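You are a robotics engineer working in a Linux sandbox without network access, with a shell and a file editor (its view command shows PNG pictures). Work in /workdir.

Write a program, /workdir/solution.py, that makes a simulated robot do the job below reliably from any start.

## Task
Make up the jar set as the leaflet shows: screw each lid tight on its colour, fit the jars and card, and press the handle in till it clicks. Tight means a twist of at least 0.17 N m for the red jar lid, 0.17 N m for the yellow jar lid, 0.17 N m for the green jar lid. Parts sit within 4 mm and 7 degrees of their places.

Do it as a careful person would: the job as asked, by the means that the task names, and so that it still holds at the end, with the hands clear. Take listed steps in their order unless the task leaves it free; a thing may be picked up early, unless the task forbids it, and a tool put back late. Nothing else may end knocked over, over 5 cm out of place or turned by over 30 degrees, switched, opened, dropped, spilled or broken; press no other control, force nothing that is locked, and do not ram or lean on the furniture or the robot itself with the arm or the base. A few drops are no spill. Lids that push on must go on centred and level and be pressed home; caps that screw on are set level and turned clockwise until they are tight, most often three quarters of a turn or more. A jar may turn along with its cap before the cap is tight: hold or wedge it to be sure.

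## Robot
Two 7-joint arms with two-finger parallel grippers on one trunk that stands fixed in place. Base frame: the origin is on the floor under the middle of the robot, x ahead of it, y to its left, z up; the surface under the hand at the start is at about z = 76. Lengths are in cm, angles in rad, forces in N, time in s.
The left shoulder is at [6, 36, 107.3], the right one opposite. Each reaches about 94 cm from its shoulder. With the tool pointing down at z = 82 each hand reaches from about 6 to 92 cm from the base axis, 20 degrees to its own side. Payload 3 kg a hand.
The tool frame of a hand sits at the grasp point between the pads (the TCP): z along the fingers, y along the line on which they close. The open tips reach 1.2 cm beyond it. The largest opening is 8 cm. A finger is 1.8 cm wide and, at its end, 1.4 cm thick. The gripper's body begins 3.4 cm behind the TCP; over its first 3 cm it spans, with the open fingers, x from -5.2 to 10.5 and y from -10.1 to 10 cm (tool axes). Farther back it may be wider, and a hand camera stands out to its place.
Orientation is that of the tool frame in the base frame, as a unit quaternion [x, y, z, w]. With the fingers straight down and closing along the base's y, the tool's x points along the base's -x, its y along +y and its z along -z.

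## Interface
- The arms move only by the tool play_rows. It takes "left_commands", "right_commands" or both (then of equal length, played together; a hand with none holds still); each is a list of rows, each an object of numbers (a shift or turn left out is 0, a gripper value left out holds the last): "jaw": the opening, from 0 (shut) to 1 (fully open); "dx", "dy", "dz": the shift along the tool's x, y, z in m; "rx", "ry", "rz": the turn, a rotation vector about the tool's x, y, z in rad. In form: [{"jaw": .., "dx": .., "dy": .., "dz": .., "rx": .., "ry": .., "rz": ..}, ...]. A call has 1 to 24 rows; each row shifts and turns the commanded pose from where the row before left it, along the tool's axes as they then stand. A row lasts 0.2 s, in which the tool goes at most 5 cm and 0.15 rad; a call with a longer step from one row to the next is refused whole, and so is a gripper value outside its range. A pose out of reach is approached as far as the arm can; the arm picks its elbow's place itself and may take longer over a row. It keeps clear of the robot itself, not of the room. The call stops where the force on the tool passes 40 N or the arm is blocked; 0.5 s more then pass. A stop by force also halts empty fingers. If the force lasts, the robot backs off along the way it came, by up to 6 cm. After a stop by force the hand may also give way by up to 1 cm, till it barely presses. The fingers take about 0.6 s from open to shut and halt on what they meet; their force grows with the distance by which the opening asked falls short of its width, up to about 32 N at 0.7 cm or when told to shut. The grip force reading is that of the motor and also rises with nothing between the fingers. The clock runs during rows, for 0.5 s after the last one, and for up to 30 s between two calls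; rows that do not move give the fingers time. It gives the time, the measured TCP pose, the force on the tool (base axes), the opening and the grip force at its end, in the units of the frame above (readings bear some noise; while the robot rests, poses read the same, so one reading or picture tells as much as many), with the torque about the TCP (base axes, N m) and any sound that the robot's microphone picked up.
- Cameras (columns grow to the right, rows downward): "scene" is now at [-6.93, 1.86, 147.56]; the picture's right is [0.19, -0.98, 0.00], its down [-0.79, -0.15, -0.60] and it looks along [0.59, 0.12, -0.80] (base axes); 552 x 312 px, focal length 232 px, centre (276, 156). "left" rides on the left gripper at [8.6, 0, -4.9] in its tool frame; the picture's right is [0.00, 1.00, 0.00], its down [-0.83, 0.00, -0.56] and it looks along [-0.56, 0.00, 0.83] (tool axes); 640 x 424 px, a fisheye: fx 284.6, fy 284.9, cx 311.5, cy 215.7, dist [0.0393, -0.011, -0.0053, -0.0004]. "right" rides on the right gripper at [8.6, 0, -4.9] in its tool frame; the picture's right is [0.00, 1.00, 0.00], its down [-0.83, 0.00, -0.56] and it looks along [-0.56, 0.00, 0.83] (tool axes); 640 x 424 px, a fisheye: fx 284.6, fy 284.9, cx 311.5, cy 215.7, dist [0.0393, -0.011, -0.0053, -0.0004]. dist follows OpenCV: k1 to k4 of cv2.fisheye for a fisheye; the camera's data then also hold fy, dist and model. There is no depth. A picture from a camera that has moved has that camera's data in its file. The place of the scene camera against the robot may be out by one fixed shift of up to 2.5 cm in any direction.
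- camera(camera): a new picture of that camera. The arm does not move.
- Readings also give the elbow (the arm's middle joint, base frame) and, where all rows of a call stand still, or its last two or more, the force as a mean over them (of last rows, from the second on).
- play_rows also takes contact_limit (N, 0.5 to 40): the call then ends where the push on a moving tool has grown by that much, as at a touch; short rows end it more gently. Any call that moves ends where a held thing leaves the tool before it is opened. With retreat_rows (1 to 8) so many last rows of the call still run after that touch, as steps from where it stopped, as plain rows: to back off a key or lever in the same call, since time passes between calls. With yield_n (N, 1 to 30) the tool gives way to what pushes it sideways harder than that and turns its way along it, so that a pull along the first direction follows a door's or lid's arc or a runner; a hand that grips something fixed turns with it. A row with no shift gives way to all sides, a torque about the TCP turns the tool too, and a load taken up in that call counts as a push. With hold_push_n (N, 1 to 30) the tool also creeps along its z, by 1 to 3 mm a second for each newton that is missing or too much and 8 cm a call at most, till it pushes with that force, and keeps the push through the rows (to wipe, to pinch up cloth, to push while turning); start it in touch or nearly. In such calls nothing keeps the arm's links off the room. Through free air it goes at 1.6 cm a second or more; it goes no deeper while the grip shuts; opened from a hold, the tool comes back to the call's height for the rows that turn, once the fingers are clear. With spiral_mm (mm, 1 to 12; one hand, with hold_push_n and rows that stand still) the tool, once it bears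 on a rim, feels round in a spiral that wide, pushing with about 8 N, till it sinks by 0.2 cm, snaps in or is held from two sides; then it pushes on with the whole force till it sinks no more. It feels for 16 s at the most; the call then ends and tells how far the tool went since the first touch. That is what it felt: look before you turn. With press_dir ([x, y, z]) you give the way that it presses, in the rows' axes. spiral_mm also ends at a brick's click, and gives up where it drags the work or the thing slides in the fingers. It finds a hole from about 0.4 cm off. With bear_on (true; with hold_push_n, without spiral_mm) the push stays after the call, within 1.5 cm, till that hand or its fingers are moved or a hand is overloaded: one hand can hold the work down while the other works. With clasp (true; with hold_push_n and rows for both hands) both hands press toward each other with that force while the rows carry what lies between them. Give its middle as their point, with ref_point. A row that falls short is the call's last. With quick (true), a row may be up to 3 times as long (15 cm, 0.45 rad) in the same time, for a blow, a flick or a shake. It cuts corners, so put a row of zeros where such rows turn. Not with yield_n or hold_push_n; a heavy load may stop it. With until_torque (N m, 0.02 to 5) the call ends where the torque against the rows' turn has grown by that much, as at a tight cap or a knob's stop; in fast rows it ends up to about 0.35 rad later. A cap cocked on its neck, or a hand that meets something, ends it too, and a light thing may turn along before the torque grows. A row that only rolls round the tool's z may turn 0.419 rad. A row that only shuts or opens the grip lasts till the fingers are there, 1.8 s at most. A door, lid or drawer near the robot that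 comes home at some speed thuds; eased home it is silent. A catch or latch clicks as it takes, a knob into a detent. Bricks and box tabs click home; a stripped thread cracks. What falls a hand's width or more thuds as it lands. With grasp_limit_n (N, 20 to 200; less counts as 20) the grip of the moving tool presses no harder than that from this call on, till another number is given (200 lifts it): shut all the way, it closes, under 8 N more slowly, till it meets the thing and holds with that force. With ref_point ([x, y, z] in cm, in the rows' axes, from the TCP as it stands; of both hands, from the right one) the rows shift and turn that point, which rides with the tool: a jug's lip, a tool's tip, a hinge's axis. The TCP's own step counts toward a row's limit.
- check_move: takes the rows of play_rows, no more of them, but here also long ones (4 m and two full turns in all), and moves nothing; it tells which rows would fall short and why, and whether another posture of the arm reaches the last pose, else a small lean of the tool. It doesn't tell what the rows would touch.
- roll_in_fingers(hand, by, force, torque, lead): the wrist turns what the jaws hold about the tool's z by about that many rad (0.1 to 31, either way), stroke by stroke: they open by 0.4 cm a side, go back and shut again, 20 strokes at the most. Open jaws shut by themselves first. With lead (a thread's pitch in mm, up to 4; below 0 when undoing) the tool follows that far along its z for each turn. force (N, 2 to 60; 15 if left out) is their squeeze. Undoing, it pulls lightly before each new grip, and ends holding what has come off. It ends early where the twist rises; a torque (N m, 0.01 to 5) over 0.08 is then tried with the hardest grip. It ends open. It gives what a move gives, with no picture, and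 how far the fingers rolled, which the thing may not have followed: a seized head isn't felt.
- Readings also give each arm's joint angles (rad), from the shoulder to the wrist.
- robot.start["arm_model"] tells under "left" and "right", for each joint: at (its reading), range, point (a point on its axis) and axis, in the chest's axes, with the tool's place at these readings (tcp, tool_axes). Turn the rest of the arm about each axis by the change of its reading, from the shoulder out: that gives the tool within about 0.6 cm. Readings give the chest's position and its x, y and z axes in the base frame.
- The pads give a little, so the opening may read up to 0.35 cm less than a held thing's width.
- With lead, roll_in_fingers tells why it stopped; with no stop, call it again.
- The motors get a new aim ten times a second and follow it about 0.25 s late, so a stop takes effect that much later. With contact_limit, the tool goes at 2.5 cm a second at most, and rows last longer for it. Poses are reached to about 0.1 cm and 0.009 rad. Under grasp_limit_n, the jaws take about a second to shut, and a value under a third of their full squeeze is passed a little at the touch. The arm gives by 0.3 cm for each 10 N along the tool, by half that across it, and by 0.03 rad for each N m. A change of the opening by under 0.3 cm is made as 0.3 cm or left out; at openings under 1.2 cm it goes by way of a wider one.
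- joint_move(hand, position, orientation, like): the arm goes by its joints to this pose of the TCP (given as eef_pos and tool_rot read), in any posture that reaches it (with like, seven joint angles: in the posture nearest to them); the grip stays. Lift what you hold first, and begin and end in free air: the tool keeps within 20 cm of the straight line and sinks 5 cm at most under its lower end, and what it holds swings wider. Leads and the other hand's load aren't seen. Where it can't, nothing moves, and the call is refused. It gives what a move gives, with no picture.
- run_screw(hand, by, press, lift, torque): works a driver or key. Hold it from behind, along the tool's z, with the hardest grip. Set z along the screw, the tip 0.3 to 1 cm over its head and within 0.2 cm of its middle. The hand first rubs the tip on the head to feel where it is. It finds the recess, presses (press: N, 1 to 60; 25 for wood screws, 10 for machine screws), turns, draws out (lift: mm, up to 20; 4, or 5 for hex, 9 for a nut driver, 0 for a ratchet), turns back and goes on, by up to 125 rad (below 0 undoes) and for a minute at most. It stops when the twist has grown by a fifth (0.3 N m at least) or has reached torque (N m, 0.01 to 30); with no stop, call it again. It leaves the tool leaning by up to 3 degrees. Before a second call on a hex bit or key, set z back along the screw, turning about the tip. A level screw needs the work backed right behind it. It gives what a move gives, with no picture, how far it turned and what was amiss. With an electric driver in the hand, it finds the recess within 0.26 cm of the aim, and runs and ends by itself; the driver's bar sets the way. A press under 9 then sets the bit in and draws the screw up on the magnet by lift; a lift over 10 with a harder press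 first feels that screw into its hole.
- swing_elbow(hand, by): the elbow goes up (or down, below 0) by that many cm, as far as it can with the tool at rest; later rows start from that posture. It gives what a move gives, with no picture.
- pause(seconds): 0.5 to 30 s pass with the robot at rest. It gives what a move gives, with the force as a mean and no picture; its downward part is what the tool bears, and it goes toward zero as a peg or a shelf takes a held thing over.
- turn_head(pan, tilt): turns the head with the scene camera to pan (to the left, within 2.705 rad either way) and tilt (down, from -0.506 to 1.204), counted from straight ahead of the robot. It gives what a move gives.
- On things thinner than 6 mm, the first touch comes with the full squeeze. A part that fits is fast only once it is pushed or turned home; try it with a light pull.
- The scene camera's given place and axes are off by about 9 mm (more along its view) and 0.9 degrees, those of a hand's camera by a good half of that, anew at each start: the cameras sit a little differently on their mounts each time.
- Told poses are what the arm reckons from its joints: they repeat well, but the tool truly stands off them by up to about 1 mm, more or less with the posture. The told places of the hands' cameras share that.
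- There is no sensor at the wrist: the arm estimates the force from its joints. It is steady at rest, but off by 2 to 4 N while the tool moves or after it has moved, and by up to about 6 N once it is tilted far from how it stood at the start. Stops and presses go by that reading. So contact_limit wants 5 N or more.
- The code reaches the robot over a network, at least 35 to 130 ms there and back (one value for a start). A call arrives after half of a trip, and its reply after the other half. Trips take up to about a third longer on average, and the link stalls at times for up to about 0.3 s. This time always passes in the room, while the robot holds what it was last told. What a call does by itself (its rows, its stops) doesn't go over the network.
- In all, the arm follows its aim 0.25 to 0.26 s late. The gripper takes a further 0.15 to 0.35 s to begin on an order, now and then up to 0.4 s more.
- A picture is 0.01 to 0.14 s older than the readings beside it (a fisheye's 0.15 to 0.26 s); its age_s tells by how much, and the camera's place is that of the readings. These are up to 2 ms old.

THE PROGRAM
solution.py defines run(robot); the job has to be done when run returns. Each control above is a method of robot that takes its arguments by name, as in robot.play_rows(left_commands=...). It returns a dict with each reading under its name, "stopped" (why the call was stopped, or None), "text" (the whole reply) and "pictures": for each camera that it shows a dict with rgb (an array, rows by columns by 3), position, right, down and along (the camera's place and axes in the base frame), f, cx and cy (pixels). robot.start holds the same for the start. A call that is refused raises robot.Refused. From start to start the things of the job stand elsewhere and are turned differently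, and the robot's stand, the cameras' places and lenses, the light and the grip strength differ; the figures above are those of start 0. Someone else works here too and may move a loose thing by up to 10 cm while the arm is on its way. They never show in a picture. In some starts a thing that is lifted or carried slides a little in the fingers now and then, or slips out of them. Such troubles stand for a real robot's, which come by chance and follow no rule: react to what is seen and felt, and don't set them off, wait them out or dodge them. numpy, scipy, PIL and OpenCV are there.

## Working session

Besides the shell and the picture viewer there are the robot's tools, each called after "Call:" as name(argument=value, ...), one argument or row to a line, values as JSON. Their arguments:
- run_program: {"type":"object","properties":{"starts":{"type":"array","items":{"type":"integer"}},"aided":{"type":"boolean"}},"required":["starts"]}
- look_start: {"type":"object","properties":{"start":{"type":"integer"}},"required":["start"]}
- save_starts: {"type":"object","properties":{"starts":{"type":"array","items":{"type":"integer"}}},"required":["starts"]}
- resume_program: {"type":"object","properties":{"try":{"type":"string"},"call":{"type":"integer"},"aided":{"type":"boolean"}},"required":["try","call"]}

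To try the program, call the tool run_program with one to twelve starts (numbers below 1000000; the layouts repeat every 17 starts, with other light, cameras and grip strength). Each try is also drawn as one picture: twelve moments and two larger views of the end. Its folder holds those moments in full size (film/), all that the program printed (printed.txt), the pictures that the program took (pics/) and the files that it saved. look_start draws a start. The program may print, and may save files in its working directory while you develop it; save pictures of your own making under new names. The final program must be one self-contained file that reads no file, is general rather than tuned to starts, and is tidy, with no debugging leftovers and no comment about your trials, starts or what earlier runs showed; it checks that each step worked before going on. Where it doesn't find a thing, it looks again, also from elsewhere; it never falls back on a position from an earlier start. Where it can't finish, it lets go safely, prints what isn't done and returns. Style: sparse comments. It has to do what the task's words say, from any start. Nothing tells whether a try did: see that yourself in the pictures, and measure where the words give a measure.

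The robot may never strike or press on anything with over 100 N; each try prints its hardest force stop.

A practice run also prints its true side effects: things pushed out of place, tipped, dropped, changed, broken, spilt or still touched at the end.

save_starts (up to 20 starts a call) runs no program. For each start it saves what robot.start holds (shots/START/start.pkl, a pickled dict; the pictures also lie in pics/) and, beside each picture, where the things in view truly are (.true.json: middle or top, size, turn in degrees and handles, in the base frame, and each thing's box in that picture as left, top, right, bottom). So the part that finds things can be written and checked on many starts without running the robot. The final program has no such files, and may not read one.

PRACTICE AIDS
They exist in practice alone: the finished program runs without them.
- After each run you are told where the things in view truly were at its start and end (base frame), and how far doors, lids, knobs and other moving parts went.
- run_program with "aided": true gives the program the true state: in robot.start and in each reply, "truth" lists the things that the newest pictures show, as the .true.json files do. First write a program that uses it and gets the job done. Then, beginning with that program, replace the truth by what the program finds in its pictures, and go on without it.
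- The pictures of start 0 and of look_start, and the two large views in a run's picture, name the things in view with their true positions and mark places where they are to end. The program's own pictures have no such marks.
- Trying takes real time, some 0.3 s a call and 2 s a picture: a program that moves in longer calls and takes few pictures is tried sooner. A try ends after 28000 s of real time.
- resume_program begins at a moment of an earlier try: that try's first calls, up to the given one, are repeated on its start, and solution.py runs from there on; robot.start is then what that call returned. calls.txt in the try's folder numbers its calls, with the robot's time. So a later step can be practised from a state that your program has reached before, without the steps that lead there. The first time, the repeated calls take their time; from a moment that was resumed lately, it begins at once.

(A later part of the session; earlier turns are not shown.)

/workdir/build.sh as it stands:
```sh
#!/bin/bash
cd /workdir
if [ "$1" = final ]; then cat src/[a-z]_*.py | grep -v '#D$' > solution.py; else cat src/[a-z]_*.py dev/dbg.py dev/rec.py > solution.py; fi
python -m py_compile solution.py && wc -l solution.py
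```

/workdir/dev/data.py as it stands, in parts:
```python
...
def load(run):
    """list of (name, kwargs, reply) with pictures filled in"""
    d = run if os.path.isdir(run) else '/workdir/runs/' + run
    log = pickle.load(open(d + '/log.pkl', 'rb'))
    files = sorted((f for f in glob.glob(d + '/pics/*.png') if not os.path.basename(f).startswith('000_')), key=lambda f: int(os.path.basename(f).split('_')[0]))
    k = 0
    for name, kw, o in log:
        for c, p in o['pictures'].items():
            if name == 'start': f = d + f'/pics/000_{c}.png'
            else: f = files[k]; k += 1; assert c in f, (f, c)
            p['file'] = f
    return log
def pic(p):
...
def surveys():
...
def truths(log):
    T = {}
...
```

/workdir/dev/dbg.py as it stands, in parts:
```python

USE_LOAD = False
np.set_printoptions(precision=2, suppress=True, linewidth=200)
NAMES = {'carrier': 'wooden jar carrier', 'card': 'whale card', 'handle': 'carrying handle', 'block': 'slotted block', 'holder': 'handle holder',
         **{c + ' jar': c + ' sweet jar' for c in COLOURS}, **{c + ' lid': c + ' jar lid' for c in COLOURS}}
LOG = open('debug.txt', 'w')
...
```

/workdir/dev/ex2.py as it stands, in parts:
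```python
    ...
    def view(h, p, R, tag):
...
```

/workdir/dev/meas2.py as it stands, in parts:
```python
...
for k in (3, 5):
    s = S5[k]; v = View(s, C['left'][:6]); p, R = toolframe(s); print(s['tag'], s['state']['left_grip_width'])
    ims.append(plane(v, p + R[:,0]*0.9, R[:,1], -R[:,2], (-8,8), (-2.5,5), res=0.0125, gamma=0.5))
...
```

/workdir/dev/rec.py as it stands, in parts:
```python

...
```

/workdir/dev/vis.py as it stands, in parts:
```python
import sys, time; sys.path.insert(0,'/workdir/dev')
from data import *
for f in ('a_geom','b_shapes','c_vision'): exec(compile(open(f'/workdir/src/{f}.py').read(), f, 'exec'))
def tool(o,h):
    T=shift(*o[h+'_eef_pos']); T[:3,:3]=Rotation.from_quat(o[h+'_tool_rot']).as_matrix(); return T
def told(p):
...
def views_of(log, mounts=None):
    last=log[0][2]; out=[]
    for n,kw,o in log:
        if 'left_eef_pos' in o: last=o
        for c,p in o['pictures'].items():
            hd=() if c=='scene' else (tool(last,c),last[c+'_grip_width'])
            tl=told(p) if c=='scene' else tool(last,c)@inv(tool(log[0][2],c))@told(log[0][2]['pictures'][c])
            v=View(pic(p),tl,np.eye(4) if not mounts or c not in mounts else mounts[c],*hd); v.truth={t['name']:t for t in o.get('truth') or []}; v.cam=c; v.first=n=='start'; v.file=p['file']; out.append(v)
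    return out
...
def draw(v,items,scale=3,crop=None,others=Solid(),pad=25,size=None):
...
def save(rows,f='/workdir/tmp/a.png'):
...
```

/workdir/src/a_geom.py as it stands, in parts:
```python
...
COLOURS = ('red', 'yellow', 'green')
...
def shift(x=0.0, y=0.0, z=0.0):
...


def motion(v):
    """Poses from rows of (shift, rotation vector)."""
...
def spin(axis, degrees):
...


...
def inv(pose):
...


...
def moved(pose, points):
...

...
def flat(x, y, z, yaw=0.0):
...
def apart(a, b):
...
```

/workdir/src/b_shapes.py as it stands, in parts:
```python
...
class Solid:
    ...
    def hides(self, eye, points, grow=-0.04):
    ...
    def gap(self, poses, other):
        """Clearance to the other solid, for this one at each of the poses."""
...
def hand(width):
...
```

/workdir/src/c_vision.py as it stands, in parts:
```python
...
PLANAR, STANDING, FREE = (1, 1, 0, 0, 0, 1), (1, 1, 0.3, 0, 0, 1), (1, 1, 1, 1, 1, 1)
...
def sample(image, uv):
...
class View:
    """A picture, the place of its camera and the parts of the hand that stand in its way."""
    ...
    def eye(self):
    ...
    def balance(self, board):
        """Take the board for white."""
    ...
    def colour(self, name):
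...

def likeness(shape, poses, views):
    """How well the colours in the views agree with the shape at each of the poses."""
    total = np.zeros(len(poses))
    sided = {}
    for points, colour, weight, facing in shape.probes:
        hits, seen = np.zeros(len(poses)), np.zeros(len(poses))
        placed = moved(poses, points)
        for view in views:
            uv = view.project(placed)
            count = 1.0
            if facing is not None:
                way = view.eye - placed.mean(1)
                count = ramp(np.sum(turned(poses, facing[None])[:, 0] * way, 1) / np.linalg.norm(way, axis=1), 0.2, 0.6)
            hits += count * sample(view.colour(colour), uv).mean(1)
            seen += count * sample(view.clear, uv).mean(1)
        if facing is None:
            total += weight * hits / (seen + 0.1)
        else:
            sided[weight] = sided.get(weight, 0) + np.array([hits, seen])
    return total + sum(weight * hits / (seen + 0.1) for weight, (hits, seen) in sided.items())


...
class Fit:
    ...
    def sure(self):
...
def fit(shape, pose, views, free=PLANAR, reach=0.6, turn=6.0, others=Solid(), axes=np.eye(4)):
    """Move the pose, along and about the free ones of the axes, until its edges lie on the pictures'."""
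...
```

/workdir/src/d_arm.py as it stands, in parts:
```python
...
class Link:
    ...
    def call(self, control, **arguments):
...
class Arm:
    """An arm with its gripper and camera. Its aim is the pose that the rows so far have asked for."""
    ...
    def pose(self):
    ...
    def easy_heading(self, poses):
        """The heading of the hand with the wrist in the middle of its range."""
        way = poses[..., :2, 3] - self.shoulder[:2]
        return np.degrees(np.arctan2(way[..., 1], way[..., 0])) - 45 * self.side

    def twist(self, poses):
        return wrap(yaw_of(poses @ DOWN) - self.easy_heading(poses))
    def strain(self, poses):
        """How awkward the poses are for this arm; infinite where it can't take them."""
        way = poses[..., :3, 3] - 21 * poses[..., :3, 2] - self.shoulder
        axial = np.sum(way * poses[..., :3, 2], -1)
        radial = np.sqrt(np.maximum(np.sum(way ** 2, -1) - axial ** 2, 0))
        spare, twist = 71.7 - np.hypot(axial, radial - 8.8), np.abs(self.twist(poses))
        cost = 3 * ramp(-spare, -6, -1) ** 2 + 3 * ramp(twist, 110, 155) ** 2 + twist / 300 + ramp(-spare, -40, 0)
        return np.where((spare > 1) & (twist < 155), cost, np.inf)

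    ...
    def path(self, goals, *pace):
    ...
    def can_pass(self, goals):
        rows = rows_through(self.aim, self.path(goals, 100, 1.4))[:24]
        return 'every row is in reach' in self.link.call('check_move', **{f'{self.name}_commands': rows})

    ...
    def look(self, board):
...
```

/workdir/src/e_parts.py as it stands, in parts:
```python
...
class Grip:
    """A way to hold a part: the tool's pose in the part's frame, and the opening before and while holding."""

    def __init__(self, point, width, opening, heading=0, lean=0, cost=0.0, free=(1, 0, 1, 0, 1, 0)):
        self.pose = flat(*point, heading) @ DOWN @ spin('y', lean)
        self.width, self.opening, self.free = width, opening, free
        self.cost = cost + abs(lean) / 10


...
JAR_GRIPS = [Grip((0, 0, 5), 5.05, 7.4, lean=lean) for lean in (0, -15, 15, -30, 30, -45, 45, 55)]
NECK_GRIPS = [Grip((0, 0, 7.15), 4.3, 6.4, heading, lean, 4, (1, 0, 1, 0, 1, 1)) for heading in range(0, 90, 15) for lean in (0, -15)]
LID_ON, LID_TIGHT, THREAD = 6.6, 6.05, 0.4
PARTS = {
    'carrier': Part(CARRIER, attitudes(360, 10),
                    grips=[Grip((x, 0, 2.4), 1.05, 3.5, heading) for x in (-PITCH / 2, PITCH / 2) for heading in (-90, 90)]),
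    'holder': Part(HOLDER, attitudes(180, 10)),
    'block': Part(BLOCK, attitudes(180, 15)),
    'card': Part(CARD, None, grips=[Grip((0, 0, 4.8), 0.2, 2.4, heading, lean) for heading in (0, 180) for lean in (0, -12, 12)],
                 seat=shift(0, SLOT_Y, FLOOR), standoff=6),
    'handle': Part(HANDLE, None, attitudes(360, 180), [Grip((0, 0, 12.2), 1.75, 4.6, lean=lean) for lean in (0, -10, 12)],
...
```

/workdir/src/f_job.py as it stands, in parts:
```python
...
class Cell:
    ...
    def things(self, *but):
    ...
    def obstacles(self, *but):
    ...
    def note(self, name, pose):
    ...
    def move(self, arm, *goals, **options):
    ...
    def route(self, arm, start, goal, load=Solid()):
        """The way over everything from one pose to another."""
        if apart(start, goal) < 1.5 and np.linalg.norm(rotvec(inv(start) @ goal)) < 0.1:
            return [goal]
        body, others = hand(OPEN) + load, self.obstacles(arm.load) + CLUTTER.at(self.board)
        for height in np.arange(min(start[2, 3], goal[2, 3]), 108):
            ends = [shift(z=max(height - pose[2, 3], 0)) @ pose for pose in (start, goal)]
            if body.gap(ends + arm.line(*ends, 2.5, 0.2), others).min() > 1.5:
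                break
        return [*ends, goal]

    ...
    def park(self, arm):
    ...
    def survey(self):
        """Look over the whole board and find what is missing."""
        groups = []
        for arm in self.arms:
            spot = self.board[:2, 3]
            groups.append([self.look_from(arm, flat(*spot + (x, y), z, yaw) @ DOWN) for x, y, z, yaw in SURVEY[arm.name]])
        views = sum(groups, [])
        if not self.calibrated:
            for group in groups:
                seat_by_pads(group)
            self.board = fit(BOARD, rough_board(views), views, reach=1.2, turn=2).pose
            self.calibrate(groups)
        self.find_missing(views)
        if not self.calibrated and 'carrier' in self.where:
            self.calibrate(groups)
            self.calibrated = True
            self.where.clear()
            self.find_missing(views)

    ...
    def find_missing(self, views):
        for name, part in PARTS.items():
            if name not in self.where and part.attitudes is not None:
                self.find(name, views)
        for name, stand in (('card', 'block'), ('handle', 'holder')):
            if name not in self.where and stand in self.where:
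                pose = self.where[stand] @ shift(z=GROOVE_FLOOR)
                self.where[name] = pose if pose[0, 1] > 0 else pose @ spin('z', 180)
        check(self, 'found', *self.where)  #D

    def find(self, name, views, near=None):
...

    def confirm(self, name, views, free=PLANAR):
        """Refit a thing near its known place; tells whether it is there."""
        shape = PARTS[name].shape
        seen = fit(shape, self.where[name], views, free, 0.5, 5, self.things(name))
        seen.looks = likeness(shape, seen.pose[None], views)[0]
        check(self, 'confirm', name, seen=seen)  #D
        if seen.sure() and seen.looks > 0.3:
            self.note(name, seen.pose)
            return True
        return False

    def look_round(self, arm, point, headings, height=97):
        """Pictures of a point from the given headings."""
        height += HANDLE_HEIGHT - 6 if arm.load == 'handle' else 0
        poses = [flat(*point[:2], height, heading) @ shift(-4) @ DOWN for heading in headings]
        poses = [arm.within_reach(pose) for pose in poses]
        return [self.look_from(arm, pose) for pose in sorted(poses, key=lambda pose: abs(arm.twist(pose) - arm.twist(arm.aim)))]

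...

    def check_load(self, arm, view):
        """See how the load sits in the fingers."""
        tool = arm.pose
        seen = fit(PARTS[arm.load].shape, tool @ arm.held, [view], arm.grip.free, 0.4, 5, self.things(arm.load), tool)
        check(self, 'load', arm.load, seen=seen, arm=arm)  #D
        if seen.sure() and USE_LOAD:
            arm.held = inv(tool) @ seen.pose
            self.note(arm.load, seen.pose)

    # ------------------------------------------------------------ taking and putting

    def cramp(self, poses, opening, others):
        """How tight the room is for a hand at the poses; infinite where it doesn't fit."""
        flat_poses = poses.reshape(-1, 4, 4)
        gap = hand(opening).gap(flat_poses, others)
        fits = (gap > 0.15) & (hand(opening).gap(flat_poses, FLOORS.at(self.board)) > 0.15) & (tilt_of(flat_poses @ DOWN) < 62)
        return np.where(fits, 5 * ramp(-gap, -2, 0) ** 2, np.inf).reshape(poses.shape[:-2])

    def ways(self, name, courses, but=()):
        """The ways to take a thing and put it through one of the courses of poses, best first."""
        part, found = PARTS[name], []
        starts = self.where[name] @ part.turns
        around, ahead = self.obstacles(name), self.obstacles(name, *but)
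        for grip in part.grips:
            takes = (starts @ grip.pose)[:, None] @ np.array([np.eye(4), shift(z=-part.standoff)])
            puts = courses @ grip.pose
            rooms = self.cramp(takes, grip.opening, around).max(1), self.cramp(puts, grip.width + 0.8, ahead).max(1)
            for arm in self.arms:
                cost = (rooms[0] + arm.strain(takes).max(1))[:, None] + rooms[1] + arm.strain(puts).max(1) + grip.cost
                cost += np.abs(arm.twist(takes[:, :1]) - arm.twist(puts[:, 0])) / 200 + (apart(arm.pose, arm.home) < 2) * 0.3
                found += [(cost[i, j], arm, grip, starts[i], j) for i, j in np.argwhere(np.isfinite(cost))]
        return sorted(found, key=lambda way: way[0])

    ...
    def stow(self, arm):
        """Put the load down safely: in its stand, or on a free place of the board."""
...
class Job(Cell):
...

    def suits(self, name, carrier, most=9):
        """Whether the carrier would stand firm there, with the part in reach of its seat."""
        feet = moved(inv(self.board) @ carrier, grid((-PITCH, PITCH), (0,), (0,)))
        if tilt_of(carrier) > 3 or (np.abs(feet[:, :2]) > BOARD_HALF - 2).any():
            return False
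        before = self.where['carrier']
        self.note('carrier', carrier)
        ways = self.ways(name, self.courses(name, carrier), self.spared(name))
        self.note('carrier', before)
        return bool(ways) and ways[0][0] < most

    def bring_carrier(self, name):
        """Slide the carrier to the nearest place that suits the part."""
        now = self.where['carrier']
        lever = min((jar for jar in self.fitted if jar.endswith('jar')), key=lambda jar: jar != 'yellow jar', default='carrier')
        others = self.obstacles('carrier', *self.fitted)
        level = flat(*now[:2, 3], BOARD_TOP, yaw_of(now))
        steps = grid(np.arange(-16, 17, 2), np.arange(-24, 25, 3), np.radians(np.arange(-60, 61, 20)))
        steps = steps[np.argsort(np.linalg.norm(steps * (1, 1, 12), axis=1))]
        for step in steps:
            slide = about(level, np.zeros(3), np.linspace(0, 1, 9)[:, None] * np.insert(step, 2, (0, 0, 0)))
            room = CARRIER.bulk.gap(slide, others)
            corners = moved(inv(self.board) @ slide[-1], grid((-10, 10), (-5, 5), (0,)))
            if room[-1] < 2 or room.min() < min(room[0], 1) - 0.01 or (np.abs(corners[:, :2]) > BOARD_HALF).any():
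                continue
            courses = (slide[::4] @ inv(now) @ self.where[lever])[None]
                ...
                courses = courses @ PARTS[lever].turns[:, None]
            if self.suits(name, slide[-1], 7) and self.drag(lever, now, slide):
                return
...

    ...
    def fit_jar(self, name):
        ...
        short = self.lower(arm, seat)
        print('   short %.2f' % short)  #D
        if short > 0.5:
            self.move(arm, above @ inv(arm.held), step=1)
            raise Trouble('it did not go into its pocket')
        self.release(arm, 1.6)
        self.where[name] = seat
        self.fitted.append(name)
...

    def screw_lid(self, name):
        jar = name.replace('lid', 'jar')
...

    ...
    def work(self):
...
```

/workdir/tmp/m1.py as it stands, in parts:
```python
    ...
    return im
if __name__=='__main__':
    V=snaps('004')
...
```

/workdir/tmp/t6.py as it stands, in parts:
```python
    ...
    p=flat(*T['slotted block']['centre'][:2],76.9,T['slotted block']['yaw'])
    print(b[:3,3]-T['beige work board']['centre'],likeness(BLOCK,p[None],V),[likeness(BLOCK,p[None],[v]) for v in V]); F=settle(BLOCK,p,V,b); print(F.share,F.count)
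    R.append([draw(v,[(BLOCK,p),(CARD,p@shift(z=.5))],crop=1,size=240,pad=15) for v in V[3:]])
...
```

```bash
cd /workdir; sed -i 's/np.arange(min(start\[2, 3\], goal\[2, 3\]), 108)/np.arange(min(start[2, 3], goal[2, 3], 107), 108)/' src/f_job.py; ./build.sh; cat > dev/mock.py <<'E'
import sys,glob,time,pickle; sys.path.insert(0,'/workdir/dev')
import data
for f in sorted(glob.glob('/workdir/src/[a-z]_*.py')): exec(compile(open(f).read(),f,'exec'))
np.set_printoptions(precision=1,suppress=True)
check=screwlog=lambda *a,**k:None
OUT=[]; _p=print
def print(*a): OUT.append(' '.join(map(str,a)).strip())
class Fake:
    class Refused(Exception): pass
    def __init__(s,start):
        s.start=start; s.r=dict(start); s.r['text']=''; s.r['stopped']=None; s.n=0
    def play_rows(s,**k):
        s.n+=1
        for h in('left','right'):
            for r in k.get(h+'_commands',[]):
                v=np.array([r.get(a,0) for a in('dx','dy','dz','rx','ry','rz')])*(100,100,100,1,1,1)
                assert np.linalg.norm(v[:3])<=5 and np.linalg.norm(v[3:])<=.15,v
                T=shift(*s.r[h+'_eef_pos']); T[:3,:3]=Rotation.from_quat(s.r[h+'_tool_rot']).as_matrix(); T=T@motion(v)
                s.r[h+'_eef_pos']=T[:3,3]; s.r[h+'_tool_rot']=Rotation.from_matrix(T[:3,:3]).as_quat()
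                if 'jaw' in r: s.r[h+'_grip_width']=max(r['jaw']*8,s.expect(T))
        return dict(s.r)
    def pause(s,**k): s.n+=1; return dict(s.r)
    def check_move(s,**k): return {'text':'','every row is in reach':1}
Arm.look=lambda s,b:None
class M(Job):
    def survey(s):
        T=s.T; b=T['beige work board']; s.board=flat(*b['centre'][:2],76.9,b['yaw']+90)
        def P(n,mid):
            t=T[n]; return shift(*t['centre'])@spin('y',-t['tilt'] if t['tilt']<45 else 0)@spin('z',t['yaw'])@spin('x',90 if t['tilt']>45 else 0)@shift(*-np.array(mid))
        s.where={'carrier':P('wooden jar carrier',(0,-.91,1.5)),'holder':P('handle holder',(0,0,1.05)),'block':P('slotted block',(0,0,.85)),'card':P('whale card',(0,0,2.3)),'handle':P('carrying handle',(0,0,6.4))}
        for c in COLOURS: s.where[c+' jar']=P(c+' sweet jar',(0,0,3.65)); s.where[c+' lid']=P(c+' jar lid',(0,0,.8))
        s.k=0
    def confirm(s,name,*a,**k):
        if name=='carrier' and sys._getframe(1).f_code.co_name in('screw_lid','stroke'):
            s.k+=1
            if s.k%9==0: s.note(name,s.where[name]@spin('z',-4))
        return True
    def check_load(s,*a): pass
    def lower(s,arm,place,*a):
        s.move(arm,place@inv(arm.held)); return 0
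if __name__=='__main__':
  for r in data.surveys():
    n=int(r.split('start')[1])
    if len(sys.argv)>1 and str(n) not in sys.argv[1:]: continue
    t0=time.time(); st=pickle.load(open(f'/workdir/shots/{n}/start.pkl','rb')); f=Fake(st); j=M(f); j.T=data.truths(data.load(r))
    def expect(T):
        for nm,p in j.where.items():
            q=moved(inv(p),T[:3,3])
            if 'lid' in nm and np.linalg.norm(q-(0,0,1.6))<.7: return 4.95
        for nm,p in j.where.items():
            for g in PARTS[nm].grips:
                if apart(p@g.pose,T)<.5: return g.width
        return 0
    f.expect=expect; OUT.clear(); j.work()
    _p(n,'%.0fs %d calls'%(time.time()-t0,f.n),'; '.join(o.replace('way ','').replace('twist ','').replace('grip ','g').replace('left','L').replace('right','R') for o in OUT if not o.startswith('short')))
E
python dev/mock.py 2>&1 | tail -30
```

```text
1393 solution.py
0 1s 186 calls red jar L 1.1 g0 -52 -21; yellow jar L 1.2 g0 28 -15; green jar L 1.0 g0 31 -9; red lid R 2.5 g0 64 44; yellow lid L 1.3 g0 50 26; green lid R 1.2 g0 55 44; card L 3.6 g0 -3 -25; handle R 1.6 g0 -59 -9
1 29s 34 calls red jar L 5.5 g0 58 58; yellow jar L 2.0 g0 46 60; green jar: no place for the carrier suits the green jar; green jar: no place for the carrier suits the green jar; green jar: no place for the carrier suits the green jar; green jar: no place for the carrier suits the green jar; green jar: no place for the carrier suits the green jar; Not done: the green jar and what follows it.
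2 44s 34 calls red jar L 1.9 g0 73 63; yellow jar L 1.3 g0 -8 -22; green jar: no place for the carrier suits the green jar; green jar: no place for the carrier suits the green jar; green jar: no place for the carrier suits the green jar; green jar: no place for the carrier suits the green jar; green jar: no place for the carrier suits the green jar; Not done: the green jar and what follows it.
3 1s 176 calls red jar L 0.9 g0 -57 -34; yellow jar L 0.7 g0 34 58; green jar L 4.8 g3 -2 60; red lid L 1.0 g0 95 101; yellow lid L 1.0 g0 85 99; green lid L 1.0 g0 91 95; card L 5.1 g0 -8 -142; handle L 1.5 g0 94 46
4 1s 176 calls red jar L 1.5 g0 -38 -32; yellow jar L 1.4 g0 -4 -26; green jar L 1.5 g0 -49 -21; red lid L 1.5 g0 7 13; yellow lid L 2.9 g0 29 15; green lid L 1.6 g0 9 16; card L 7.6 g1 -14 -38; handle L 4.5 g2 -92 -38
5 14s 165 calls red jar L 7.2 g5 130 65; red jar L 1.3 g0 -25 -33; yellow jar L 2.6 g0 -2 56; green jar L 2.4 g0 88 55; red lid L 1.8 g0 100 102; yellow lid L 2.1 g0 96 97; green lid L 2.0 g0 94 93; card: no place for the carrier suits the card; card: no place for the carrier suits the card; card: no place for the carrier suits the card; card: no place for the carrier suits the card; card: no place for the carrier suits the card; Not done: the card and what follows it.
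6 1s 176 calls red jar L 1.0 g0 45 65; yellow jar L 1.6 g0 81 63; green jar L 1.5 g0 43 61; red lid L 3.3 g0 7 110; yellow lid L 1.2 g0 105 104; green lid L 2.2 g0 126 99; card L 3.5 g0 -8 57; handle L 1.9 g0 93 51
7 1s 183 calls red jar L 1.4 g0 84 75; yellow jar L 0.9 g0 -49 -21; green jar L 0.8 g0 9 -27; red lid R 2.0 g0 63 49; yellow lid L 1.1 g0 31 20; green lid L 1.1 g0 -5 9; card L 8.4 g0 -4 146; handle R 1.8 g0 -56 -12
8 1s 178 calls red jar L 1.8 g0 -29 -25; yellow jar L 3.1 g0 49 -20; green jar L 3.6 g0 -21 -16; red lid L 2.2 g0 19 20; yellow lid L 1.7 g0 10 21; green lid R 2.4 g0 -11 55; card R 7.8 g5 29 -2; handle R 3.7 g1 -52 2
9 37s 34 calls red jar L 1.6 g0 -14 -27; yellow jar L 1.5 g0 -23 -22; green jar: no place for the carrier suits the green jar; green jar: no place for the carrier suits the green jar; green jar: no place for the carrier suits the green jar; green jar: no place for the carrier suits the green jar; green jar: no place for the carrier suits the green jar; Not done: the green jar and what follows it.
10 1s 180 calls red jar L 2.0 g0 75 71; yellow jar L 1.4 g0 20 74; green jar L 1.4 g0 16 77; red lid L 2.1 g0 111 116; yellow lid L 1.6 g0 115 115; green lid L 3.0 g0 -28 113; card L 7.2 g0 -9 -123; handle R 2.2 g0 -60 -94
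11 1s 186 calls red jar L 1.5 g0 -33 -49; yellow jar L 1.8 g0 -50 -55; green jar L 1.2 g0 -46 -61; red lid L 1.7 g0 2 -4; yellow lid L 1.4 g0 -13 -14; drag yellow jar L [-2.  0.] 0.0; green lid L 5.5 g0 -55 -23; card L 7.2 g0 -9 116; handle L 4.0 g2 -88 -66
12 1s 178 calls red jar L 1.2 g0 -40 -19; yellow jar L 1.6 g0 -58 -13; green jar L 1.2 g0 -45 -8; red lid L 2.1 g0 11 26; yellow lid R 1.3 g0 44 49; green lid R 1.5 g0 56 50; card R 5.5 g5 26 -9; handle R 1.3 g0 -53 -4
13 1s 178 calls red jar L 6.6 g3 73 67; yellow jar L 1.5 g0 -34 -18; green jar L 1.0 g0 -16 -13; red lid L 1.4 g0 62 22; yellow lid L 1.1 g0 22 23; green lid L 1.5 g0 23 24; card R 6.1 g5 26 -7; handle R 1.7 g0 -55 -3
14 1s 188 calls drag carrier L [8. 9.] 0.0; red jar L 1.3 g0 -62 -29; yellow jar L 1.7 g0 -96 -36; green jar L 1.8 g0 54 -44; red lid L 1.2 g0 -18 16; yellow lid L 1.0 g0 -3 5; green lid L 1.1 g0 -1 -7; card L 5.7 g0 -12 132; handle L 2.6 g0 -92 -48
```

```bash
cd /workdir; python - <<'E'
s=open('src/f_job.py').read()
s=s.replace('''        """The ways to take a thing and put it through one of the courses of poses, best first."""
        part, found = PARTS[name], []''','''        """The ways to take a thing and put it through one of the courses of poses, best first.

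        Their costs count from the easiest way of taking it at all.
        """
        part, found, least = PARTS[name], [], np.inf''')
s=s.replace('''                cost = (rooms[0] + arm.strain(takes).max(1))[:, None] + rooms[1] + arm.strain(puts).max(1) + grip.cost
''','''                taking = rooms[0] + arm.strain(takes).max(1) + grip.cost
                least = min(least, taking.min())
                cost = taking[:, None] + rooms[1] + arm.strain(puts).max(1)
''')
s=s.replace("        return sorted(found, key=lambda way: way[0])","        return sorted(((cost - least, *way) for cost, *way in found), key=lambda way: way[0])")
s=s.replace("def suits(self, name, carrier, most=9):","def suits(self, name, carrier, most=4.5):").replace("self.suits(name, slide[-1], 7)","self.suits(name, slide[-1], 3)")
open('src/f_job.py','w').write(s)
E
./build.sh; python dev/mock.py 1 2 4 5 7 9 11 2>&1 | tail -30
```

```text
1398 solution.py
1 14s 151 calls red jar L 1.1 g0 58 58; yellow jar L 1.1 g0 46 60; green jar L 1.9 g11 30 76; red lid L 1.6 g0 90 103; yellow lid L 1.3 g0 96 101; green lid L 0.8 g0 92 98; card: no place for the carrier suits the card; card: no place for the carrier suits the card; card: no place for the carrier suits the card; card: no place for the carrier suits the card; card: no place for the carrier suits the card; Not done: the card and what follows it.
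2 1s 179 calls red jar L 1.1 g0 73 63; yellow jar L 1.1 g0 -8 -22; green jar L 3.5 g19 59 -32; red lid L 1.1 g0 57 18; yellow lid L 1.2 g0 63 19; green lid R 1.6 g0 97 50; card R 1.4 g5 25 -7; handle R 2.2 g1 -57 -2
4 1s 176 calls red jar L 0.9 g0 -38 -32; yellow jar L 1.0 g0 -4 -26; green jar L 1.1 g0 -49 -21; red lid L 0.9 g0 7 13; yellow lid L 1.0 g0 29 15; green lid L 1.0 g0 9 16; card L 1.0 g1 -14 -38; handle L 3.7 g2 -92 -38
5 14s 165 calls red jar L 0.7 g5 130 65; red jar L 0.8 g0 -25 -33; yellow jar L 1.3 g0 -2 56; green jar L 1.4 g0 88 55; red lid L 1.2 g0 100 102; yellow lid L 1.3 g0 96 97; green lid L 1.5 g0 94 93; card: no place for the carrier suits the card; card: no place for the carrier suits the card; card: no place for the carrier suits the card; card: no place for the carrier suits the card; card: no place for the carrier suits the card; Not done: the card and what follows it.
7 1s 183 calls red jar L 0.9 g0 84 75; yellow jar L 0.8 g0 -49 -21; green jar L 0.8 g0 9 -27; red lid R 1.2 g0 63 49; yellow lid L 0.9 g0 31 20; green lid L 0.7 g0 -5 9; card L 3.7 g0 -4 146; handle R 1.3 g0 -56 -12
9 4s 207 calls red jar L 1.2 g0 -14 -27; yellow jar L 1.1 g0 -23 -22; drag yellow jar L [ 0. 12.] -19.999999999999986; green jar L 3.0 g3 67 134; drag yellow jar L [-2.  0.] 0.0; red lid L 1.5 g0 57 -11; yellow lid L 1.1 g0 -5 -10; green lid L 1.3 g0 -8 -9; drag yellow jar L [-4. -6.] 20.0; card R 2.8 g5 27 -10; handle R 2.4 g1 -55 -6
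11 1s 188 calls red jar L 0.9 g0 -33 -49; yellow jar L 1.1 g0 -50 -55; green jar L 1.0 g0 -46 -61; red lid L 0.9 g0 2 -4; yellow lid L 0.9 g0 -13 -14; drag yellow jar L [-2. -3.] 0.0; green lid L 2.4 g0 -55 -20; card L 2.4 g0 -9 118; handle R 2.4 g1 -60 -34
```

```bash
cd /workdir; cat > tmp/t7.py <<'E'
import sys; sys.path.insert(0,'dev')
from mock import *
from mock import _p
for n in (1,5,8,9):
    r=[r for r in data.surveys() if r.endswith('start%d'%n)][0]
    st=pickle.load(open(f'/workdir/shots/{n}/start.pkl','rb')); j=M(Fake(st)); j.T=data.truths(data.load(r)); j.survey()
    for name in('card','handle'):
      part=PARTS[name]; starts=j.where[name]@part.turns
      for g in part.grips:
        takes=(starts@g.pose)[:,None]@np.array([np.eye(4),shift(z=-part.standoff)])
        _p(n,name,part.grips.index(g),hand(g.opening).gap(takes,j.obstacles(name)),[a.strain(takes).ravel() for a in j.arms],j.arms[1].twist(takes[:,0])) if name=='card' and n<6 else 0
E
python tmp/t7.py
```

```text
1 card 0 [0.7 3.1] [array([inf, inf]), array([6.4, 6.3])] [-154.3]
1 card 1 [0.5 2.9] [array([inf, inf]), array([inf, inf])] [-154.3]
1 card 2 [0.5 2.9] [array([inf, inf]), array([5.3, 4.8])] [-154.3]
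1 card 3 [-0.3  2.6] [array([inf, inf]), array([3. , 2.9])] [25.7]
1 card 4 [0.1 0.2] [array([inf, inf]), array([2. , 1.6])] [25.7]
1 card 5 [0.5 2.9] [array([inf, inf]), array([inf, inf])] [25.7]
5 card 0 [0.7 3.1] [array([inf, inf]), array([inf, inf])] [-157.7]
5 card 1 [0.5 2.9] [array([inf, inf]), array([inf, inf])] [-157.7]
5 card 2 [0.5 2.9] [array([inf, inf]), array([inf, inf])] [-157.7]
5 card 3 [-0.3  2.6] [array([inf, inf]), array([inf, inf])] [22.3]
5 card 4 [0.1 0.2] [array([inf, inf]), array([3.3, 2.7])] [22.3]
5 card 5 [0.5 2.9] [array([inf, inf]), array([inf, inf])] [22.3]
```

```bash
cd /workdir; python - <<'E'
s=open('src/e_parts.py').read()
s=s.replace('''grips=[Grip((0, 0, 4.8), 0.2, 2.4, heading, lean) for heading in (0, 180) for lean in (0, -12, 12)],
''','''grips=[Grip((x, 0, 4.7), 0.2, 2.4, heading, lean, abs(x) / 2)
                                    for x in (0, -1.6, 1.6) for heading in (0, 180) for lean in (0, -12, 12, 24)],
''')
open('src/e_parts.py','w').write(s)
s=open('src/d_arm.py').read()
s=s.replace("way = poses[..., :2, 3] - self.shoulder[:2]\n        return np.degrees(np.arctan2(way[..., 1], way[..., 0])) - 45 * self.side\n\n    def twist","way = poses[..., :2, 3] - 21 * poses[..., :2, 2] - self.shoulder[:2]\n        return np.degrees(np.arctan2(way[..., 1], way[..., 0])) - 45 * self.side\n\n    def twist")
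s=s.replace("(spare > 1) & (twist < 155)","(spare > 0.7) & (twist < 160)")
open('src/d_arm.py','w').write(s)
E
./build.sh; python dev/mock.py 1 5 8 9 2>&1 | cut -d';' -f7-
```

```text
1399 solution.py
 drag yellow jar L [  0. -12.] -300.0; card R 2.2 g12 25 -39; handle R 1.7 g0 -57 -32
 green lid L 1.5 g0 82 93; card R 3.1 g16 -157 -97; drag yellow jar L [-2. -6.] 0.0; handle R 3.2 g1 -63 -102
 card R 1.0 g12 29 -4; handle R 2.9 g1 -53 4
 yellow lid L 1.1 g0 10 7; green lid L 1.4 g0 7 9; drag yellow jar L [-4. -3.] 19.999999999999986; card R 3.0 g12 27 7; drag yellow jar L [-4. -3.] -20.0; handle R 2.8 g1 -55 -7
```

Call:
run_program(
  starts=[0],
  aided=true,
)

```text
start 0: the program crashed; ended at 185 s after 109 calls; force stops 1, the hardest at 40 N; side effects: none; picture: runs/019_start0/film.png
truly, at the start (base frame, cm): wooden jar carrier middle [53.3, 7.9, 78.4], turned -90.0 degrees; red sweet jar middle [52.3, 28.0, 80.5], turned -107.0 degrees; yellow sweet jar middle [42.7, 1.1, 80.5], turned 119.0 degrees; green sweet jar middle [36.5, 39.6, 80.5], turned -97.0 degrees; whale card middle [59.8, -13.1, 79.7], turned -90.0 degrees; red jar lid middle [52.0, -12.6, 77.7], turned 91.0 degrees; yellow jar lid middle [41.6, 9.5, 77.7], turned 118.0 degrees; green jar lid middle [34.5, -5.5, 77.4], turned 179.0 degrees; carrying handle middle [51.3, -24.6, 83.8], turned 0.0 degrees; gift with a red bow middle [76.0, 35.7, 85.9], turned -89.0 degrees; handle holder middle [51.3, -24.6, 77.9], turned 0.0 degrees; slotted block middle [59.8, -13.1, 77.7], turned -90.0 degrees; beige work board middle [50.3, 7.9, 76.4], turned -90.0 degrees; leaflet middle [76.5, -0.9, 89.3], turned -89.0 degrees; maroon gift middle [76.1, 35.9, 79.2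], turned -91.0 degrees
truly, at the end (base frame, cm): wooden jar carrier middle [53.2, 7.9, 78.4], turned -90.0 degrees; red sweet jar middle [41.5, 17.4, 79.4], turned -90.0 degrees; yellow sweet jar middle [42.7, 1.1, 80.5], turned 119.0 degrees; green sweet jar middle [36.5, 39.6, 80.5], turned -97.0 degrees; whale card middle [59.8, -13.1, 79.7], turned -90.0 degrees; red jar lid middle [52.0, -12.6, 77.7], turned 91.0 degrees; yellow jar lid middle [41.6, 9.5, 77.7], turned 118.0 degrees; green jar lid middle [34.5, -5.5, 77.4], turned 179.0 degrees; carrying handle middle [51.3, -24.6, 83.8], turned 0.0 degrees; beige work board middle [50.3, 7.9, 76.4], turned -90.0 degrees; gift with a red bow middle [76.0, 35.7, 85.9], turned -89.0 degrees; maroon gift middle [76.1, 35.9, 79.2], turned -91.0 degrees; leaflet middle [76.5, -0.9, 89.3], turned -89.0 degrees; slotted block middle [59.8, -13.1, 77.7], turned -90.0 degrees; handle holder middle [51.3, -24.6, 77.9], turned 0.0 degrees
[52] red jar: the carrier was not where it had been seen
[65] red jar: the carrier was not where it had been seen
[94] red jar: the carrier was not where it had been seen
[100] red jar: it did not go into its pocket
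[102] red jar: the left arm was stopped on its way
[108] red jar: it did not go into its pocket
[108] Not done: the red jar and what follows it.
Traceback (most recent call last):
  File "solution.py", line 1398, in run
    try: _run(REC)
         ~~~~^^^^^
  File "solution.py", line 1347, in run
    Job(robot).work()
    ~~~~~~~~~~~~~~~^^
  File "solution.py", line 1343, in work
    self.park(arm)
    ~~~~~~~~~^^^^^
  File "solution.py", line 893, in park
    self.travel(arm, arm.home)
    ~~~~~~~~~~~^^^^^^^^^^^^^^^
  File "solution.py", line 883, in travel
    stopped = self.move(arm, *self.route(arm, arm.aim, goal, load), opening=opening)
  File "solution.py", line 863, in move
    raise Slipped('it slipped from the fingers')
<run_path>.Slipped: it slipped from the fingers
```

```bash
cd /workdir; cut -c1-190 runs/019_start0/debug.txt
```

```text
[28]    found carrier was [0.11 0.01 0.09 0.01 0.  ]
[28]    found holder was [ 0.06 -0.01  0.16  0.08  0.  ]
[28]    found block was [ 0.07 -0.01  0.13  0.18  0.  ]
[28]    found red jar was [0.01 0.03 0.13 0.27 0.  ]
[28]    found red lid was [0.03 0.01 0.06 0.   0.  ]
[28]    found yellow jar was [0.05 0.01 0.12 0.41 0.  ]
[28]    found yellow lid was [ 0.03 -0.01  0.07  0.    0.  ]
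[28]    found green jar was [ 0.01 -0.01  0.13  0.45  0.  ]
[28]    found green lid was [ 0.02 -0.02  0.04  0.   -1.7 ]
[28]    found card was [ 0.07 -0.01  0.08  0.18  0.  ]
[28]    found handle was [ 0.06 -0.01  0.11  0.08  0.  ]
[28]    found carrier was [0.11 0.01 0.08 0.01 0.  ]
[28]    found holder was [ 0.05 -0.02  0.15  0.07  0.  ]
[28]    found block was [ 0.06 -0.01  0.13  0.12  0.  ]
[28]    found red jar was [0.01 0.03 0.13 0.38 0.  ]
[28]    found red lid was [0.02 0.   0.06 0.   0.  ]
[28]    found yellow jar was [0.04 0.   0.11 0.59 0.  ]
[28]    found yellow lid was [ 0.03 -0.01  0.06  0.    0.  ]
[28]    found green jar was [ 0.01 -0.01  0.12  0.54  0.  ]
[28]    found green lid was [ 0.02 -0.02  0.03  0.   -1.8 ]
[28]    found card was [ 0.06 -0.01  0.08  0.12  0.  ]
[28]    found handle was [ 0.05 -0.02  0.1   0.07  0.  ]
[32]    way red jar left 1.1 grip 0 twist -52 -21
[35]    confirm red jar was [0.01 0.03 0.13 0.38 0.  ] fit [ 0.01 -0.01  0.13  0.13  0.  ] moved 0.05 share 1.00 n 12 looks 0.73 slack 0.06
[39]    load red jar was [ 0.01 -0.01  0.13  0.13  0.  ] fit [-0.07 -0.25 -0.12  0.16  1.88] moved 0.28 share 1.00 n 12 looks 0.00 slack 0.11
[42]    load red jar was [ 0.04 -0.02  0.08  0.16  0.26] fit [ 0.02 -0.24 -0.13  0.16  1.78] moved 0.23 share 1.00 n 12 looks 0.00 slack 0.11
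[42]    confirm carrier was [0.11 0.01 0.08 0.01 0.  ] fit [-0.04  0.    0.08 -0.94  0.  ] moved 0.15 share 0.61 n 17 looks 0.25 slack 0.09
[52]    refound carrier was [ 0.09 -0.02  0.12  0.06  0.  ]
[52] red jar: the carrier was not where it had been seen
[55]    load red jar was [0.06 0.05 0.12 0.65 0.26] fit [ 0.06 -0.2  -0.12  0.65  1.86] moved 0.27 share 1.00 n 12 looks 0.00 slack 0.11
[55]    confirm carrier was [ 0.09 -0.02  0.12  0.06  0.  ] fit [ 0.03  0.02  0.12 -0.52  0.  ] moved 0.07 share 0.64 n 18 looks 0.25 slack 0.09
[65]    refound carrier was [0.11 0.   0.05 0.1  0.  ]
[65] red jar: the carrier was not where it had been seen
[68]    load red jar was [ 0.03  0.01  0.29 -0.49  0.11] fit [ 0.13 -0.2  -0.12 -0.43  1.48] moved 0.43 share 1.00 n 12 looks 0.00 slack 0.12
[74]    way red jar left 0.7 grip 0 twist 8 -21
[77]    confirm red jar was [ 0.01  0.03  0.34 -0.26  0.11] fit [-0.03  0.07  0.34 -0.13  0.11] moved 0.06 share 0.92 n 11 looks 0.76 slack 0.07
[81]    load red jar was [-0.03  0.07  0.34 -0.13  0.11] fit [ 0.09 -0.16 -0.04 -0.26  1.21] moved 0.42 share 1.00 n 12 looks 0.00 slack 0.12
[84]    load red jar was [0.04 0.09 0.91 0.16 0.16] fit [-0.   -0.15 -0.02  0.16  0.38] moved 0.95 share 1.00 n 12 looks 0.00 slack 0.12
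[84]    confirm carrier was [0.11 0.   0.05 0.1  0.  ] fit [-0.14 -0.    0.05 -1.22  0.  ] moved 0.25 share 0.55 n 16 looks 0.26 slack 0.09
[94]    refound carrier was [0.08 0.02 0.1  0.14 0.  ]
[94] red jar: the carrier was not where it had been seen
[97]    load red jar was [ 0.06  0.05  3.33 -0.19  0.16] fit [ 0.06  0.34  3.39 -0.19  2.47] moved 0.15 share 0.75 n 9 looks 0.00 slack 0.20
[97]    confirm carrier was [0.08 0.02 0.1  0.14 0.  ] fit [-0.05  0.    0.1  -0.84  0.  ] moved 0.13 share 0.54 n 15 looks 0.64 slack 0.09
[99]    short 3.27
[100] red jar: it did not go into its pocket
[102] red jar: the left arm was stopped on its way
[105]    load red jar was [ 0.09 -0.04  3.43  0.19  0.16] fit [0.07 0.32 3.42 0.36 5.58] moved 0.02 share 0.50 n 6 looks 0.00 slack 0.18
[105]    confirm carrier was [-0.05  0.    0.1  -0.84  0.  ] fit [-0.1  -0.02  0.1  -0.74  0.  ] moved 0.05 share 0.59 n 17 looks 0.66 slack 0.09
[107]    short 3.27
[108] red jar: it did not go into its pocket
[108] Not done: the red jar and what follows it.
```

```bash
cd /workdir; cat > dev/show.py <<'E'
"""show.py run cols scale call...  : pictures taken at these calls, with the fits noted there"""
import sys,glob; sys.path.insert(0,'/workdir/dev')
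from vis import *
for f in ('d_arm','e_parts'): exec(compile(open(f'/workdir/src/{f}.py').read(), f, 'exec'))
def rundir(r): return glob.glob('/workdir/runs/'+r+'*')[0] if not os.path.isdir(r) else r
def view_at(log,i):
    n,kw,o=log[i]; c=kw['camera']; last=[l[2] for l in log[:i] if 'left_eef_pos' in l[2]][-1]
    notes=o.get('notes') or [x for l in log[:i] for x in l[2].get('notes',[])][-1:] or [x for l in log for x in l[2].get('notes',[])][:1]
    seat=notes[0][6][c=='right']; t=tool(last,c)
    v=View(pic(o['pictures'][c]),t@inv(tool(log[0][2],c))@told(log[0][2]['pictures'][c]),seat,t,last[c+'_grip_width']).balance(notes[0][5])
    v.cam=c; v.file=o['pictures'][c]['file']; v.notes=o.get('notes',[]); v.truth={t['name']:t for t in o.get('truth') or []}; v.reading=last
    return v
if __name__=='__main__':
    log=load(rundir(sys.argv[1])); cols=int(sys.argv[2]); sc=float(sys.argv[3]); I=[]
    for i in map(int,sys.argv[4:]):
        while log[i][0]!='camera': i-=1
        v=view_at(log,i); im=np.ascontiguousarray(draw(v,[(PARTS[n[1]].shape,n[3] if n[3] is not None else n[2]) for n in v.notes],sc))
        cv2.putText(im,str(i),(5,18),0,.6,(255,255,0),2); I.append(im)
    save([I[k:k+cols] for k in range(0,len(I),cols)])
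E
python dev/show.py 019 2 1 39 42 84 97; python - <<'E'
import sys; sys.path.insert(0,'dev')
from data import *
log=load('019_start0')
for i in range(38,110):
    n,kw,o=log[i]
    t={t['name']:t for t in o.get('truth') or []}.get('red sweet jar')
    if 'left_eef_pos' in o: l=o
    if n=='camera' and t: print(i,l['time_s'],l['left_grip_width'],l['left_gripper_force'],np.round(np.subtract(t['centre'],l['left_eef_pos']),1),t['tilt'],end=' | ')
E
```

```text
39 78.6 5.07 32.2 [-0.   0.  -1.5] 0 | 42 82.3 5.07 32.4 [-0.  -0.  -1.5] 0 | 45 85.3 5.07 32.1 [-0.1 -0.1 -1.5] 0 | 48 90.5 5.07 31.5 [-0.  -0.  -1.5] 0 | 52 99.4 5.07 32.1 [ 0.   0.1 -1.4] 0 | 55 106.0 5.07 31.8 [-0.  -0.1 -1.5] 0 | 58 109.0 5.07 32.0 [ 0.   0.  -1.5] 0 | 61 114.2 5.07 32.1 [-0.   0.  -1.7] 0 | 65 123.2 5.07 31.9 [ 0.   0.  -1.6] 0 | 68 128.9 5.07 31.9 [-0.   0.  -1.7] 0 | 77 138.2 7.35 0.1 [ 0.  -0.1 -8.7] 0 | 81 143.4 5.07 31.8 [ 0.  -0.1 -1.7] 0 | 84 147.2 5.04 31.3 [ 0.  -0.1 -2.3] 0 | 87 150.3 5.01 31.1 [ 0.  -0.1 -3. ] 1 | 90 155.5 5.01 30.1 [-0.1  0.  -2.9] 1 | 94 164.2 4.32 31.7 [ 0.1  0.1 -4.8] 0 | 97 170.7 4.32 31.2 [-0.1 -0.1 -4.7] 0 | 105 180.7 4.32 30.9 [-0.1  0.  -4.8] 0 | 
```

View /workdir/tmp/a.png

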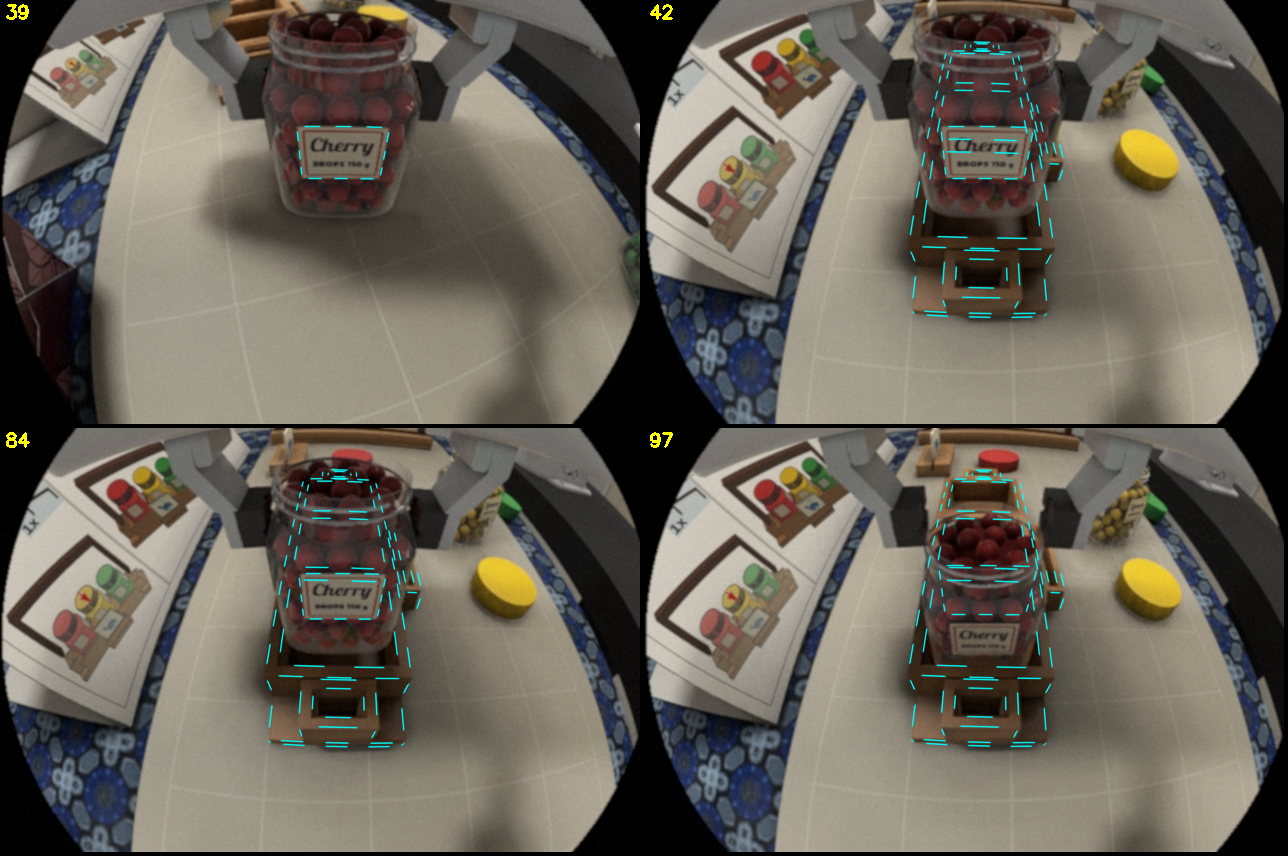

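```bash
cd /workdir; python - <<'E'
s=open('src/c_vision.py').read()
s=s.replace('''def likeness(shape, poses, views):
    """How well the colours in the views agree with the shape at each of the poses."""''','''def likeness(shape, poses, views, others=None):
    """How well the colours in the views agree with the shape at each of the poses."""''')
s=s.replace('''            hits += count * sample(view.colour(colour), uv).mean(1)
            seen += count * sample(view.clear, uv).mean(1)
''','''            shown = 1.0 if others is None else ~others.hides(view.eye, placed.reshape(-1, 3)).reshape(uv.shape[:2])
            hits += count * (shown * sample(view.colour(colour), uv)).mean(1)
            seen += count * (shown * sample(view.clear, uv)).mean(1)
''')
s=s.replace("total += weight * hits / (seen + 0.1)","total += weight * hits / (seen + 0.05)")
open('src/c_vision.py','w').write(s)

s=open('src/e_parts.py').read()
s=s.replace("free=(1, 0, 1, 0, 1, 0)","free=(0.3, 0, 1, 0, 0.5, 0)").replace("(1, 0, 1, 0, 1, 1))","(0.3, 0, 1, 0, 0.5, 1))")
open('src/e_parts.py','w').write(s)

s=open('src/f_job.py').read()
a=s.index("    def confirm("); b=s.index("    def look_round(")
s=s[:a]+'''    def confirm(self, name, views, free=PLANAR):
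        """Refit a thing near its known place; tells whether it is there."""
        shape, others = PARTS[name].shape, self.things(name)
        seen, wide = (fit(shape, self.where[name], views, free, *range_, others) for range_ in ((0.12, 0.6), (0.6, 6)))
        if wide.count > 1.1 * seen.count + 1:
            seen = wide
        seen.looks = likeness(shape, seen.pose[None], views, others)[0]
        check(self, 'confirm', name, seen=seen)  #D
        if seen.sure() and seen.looks > 0.3:
            self.note(name, seen.pose)
            return True
        return False

'''+s[b:]
a=s.index("    def check_load("); b=s.index("    # ------------------------------------------------------------ taking")
s=s[:a]+'''    def check_load(self, arm, view):
        """See how the load sits in the fingers; it may have slid down in them."""
        shape, tool = PARTS[arm.load].shape, arm.pose
        starts = np.array([shift(z=-drop) @ tool @ arm.held for drop in np.arange(0, 3.8, 0.25)])
        fits = [fit(shape, start, [view], arm.grip.free, 0.5, 4, axes=tool)
                for start in (starts[0], starts[likeness(shape, starts, [view]).argmax()])]
        seen = fits[fits[1].count > 1.1 * fits[0].count + 1]
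        check(self, 'load', arm.load, seen=seen, arm=arm)  #D
        if seen.sure() and arm.load[-3:] in USE_LOAD:
            arm.held = inv(tool) @ seen.pose
            self.note(arm.load, seen.pose)

'''+s[b:]
s=s.replace('''        print('   short %.2f' % short)  #D
        if short > 0.5:
''','''        print('   short %.2f' % short)  #D
        if short > 0.5:
            self.check_load(arm, arm.look(self.board))
            short = self.where[name][2, 3] - seat[2, 3]
        if short > 0.5:
''')
s=s.replace('''        for arm in self.arms:
            self.park(arm)


def run''','''        for arm in self.arms:
            try:
                if arm.load:
                    self.stow(arm)
                self.park(arm)
            except Trouble as trouble:
                print(f'The {arm.name} hand is not clear: {trouble}')


def run''')
s=s.replace("        check(self, 'found', *self.where)  #D\n","        self.calibrated and check(self, 'found', *self.where)  #D\n")
open('src/f_job.py','w').write(s)
s=open('dev/dbg.py').read()
s=s.replace("USE_LOAD = False","USE_LOAD = ('jar',)")
open('dev/dbg.py','w').write(s)
E
./build.sh; python dev/mock.py 0 | cut -c1-100
```

```text
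1413 solution.py
0 1s 186 calls red jar L 0.8 g0 -52 -21; yellow jar L 0.8 g0 28 -15; green jar L 0.9 g0 31 -9; red l
```

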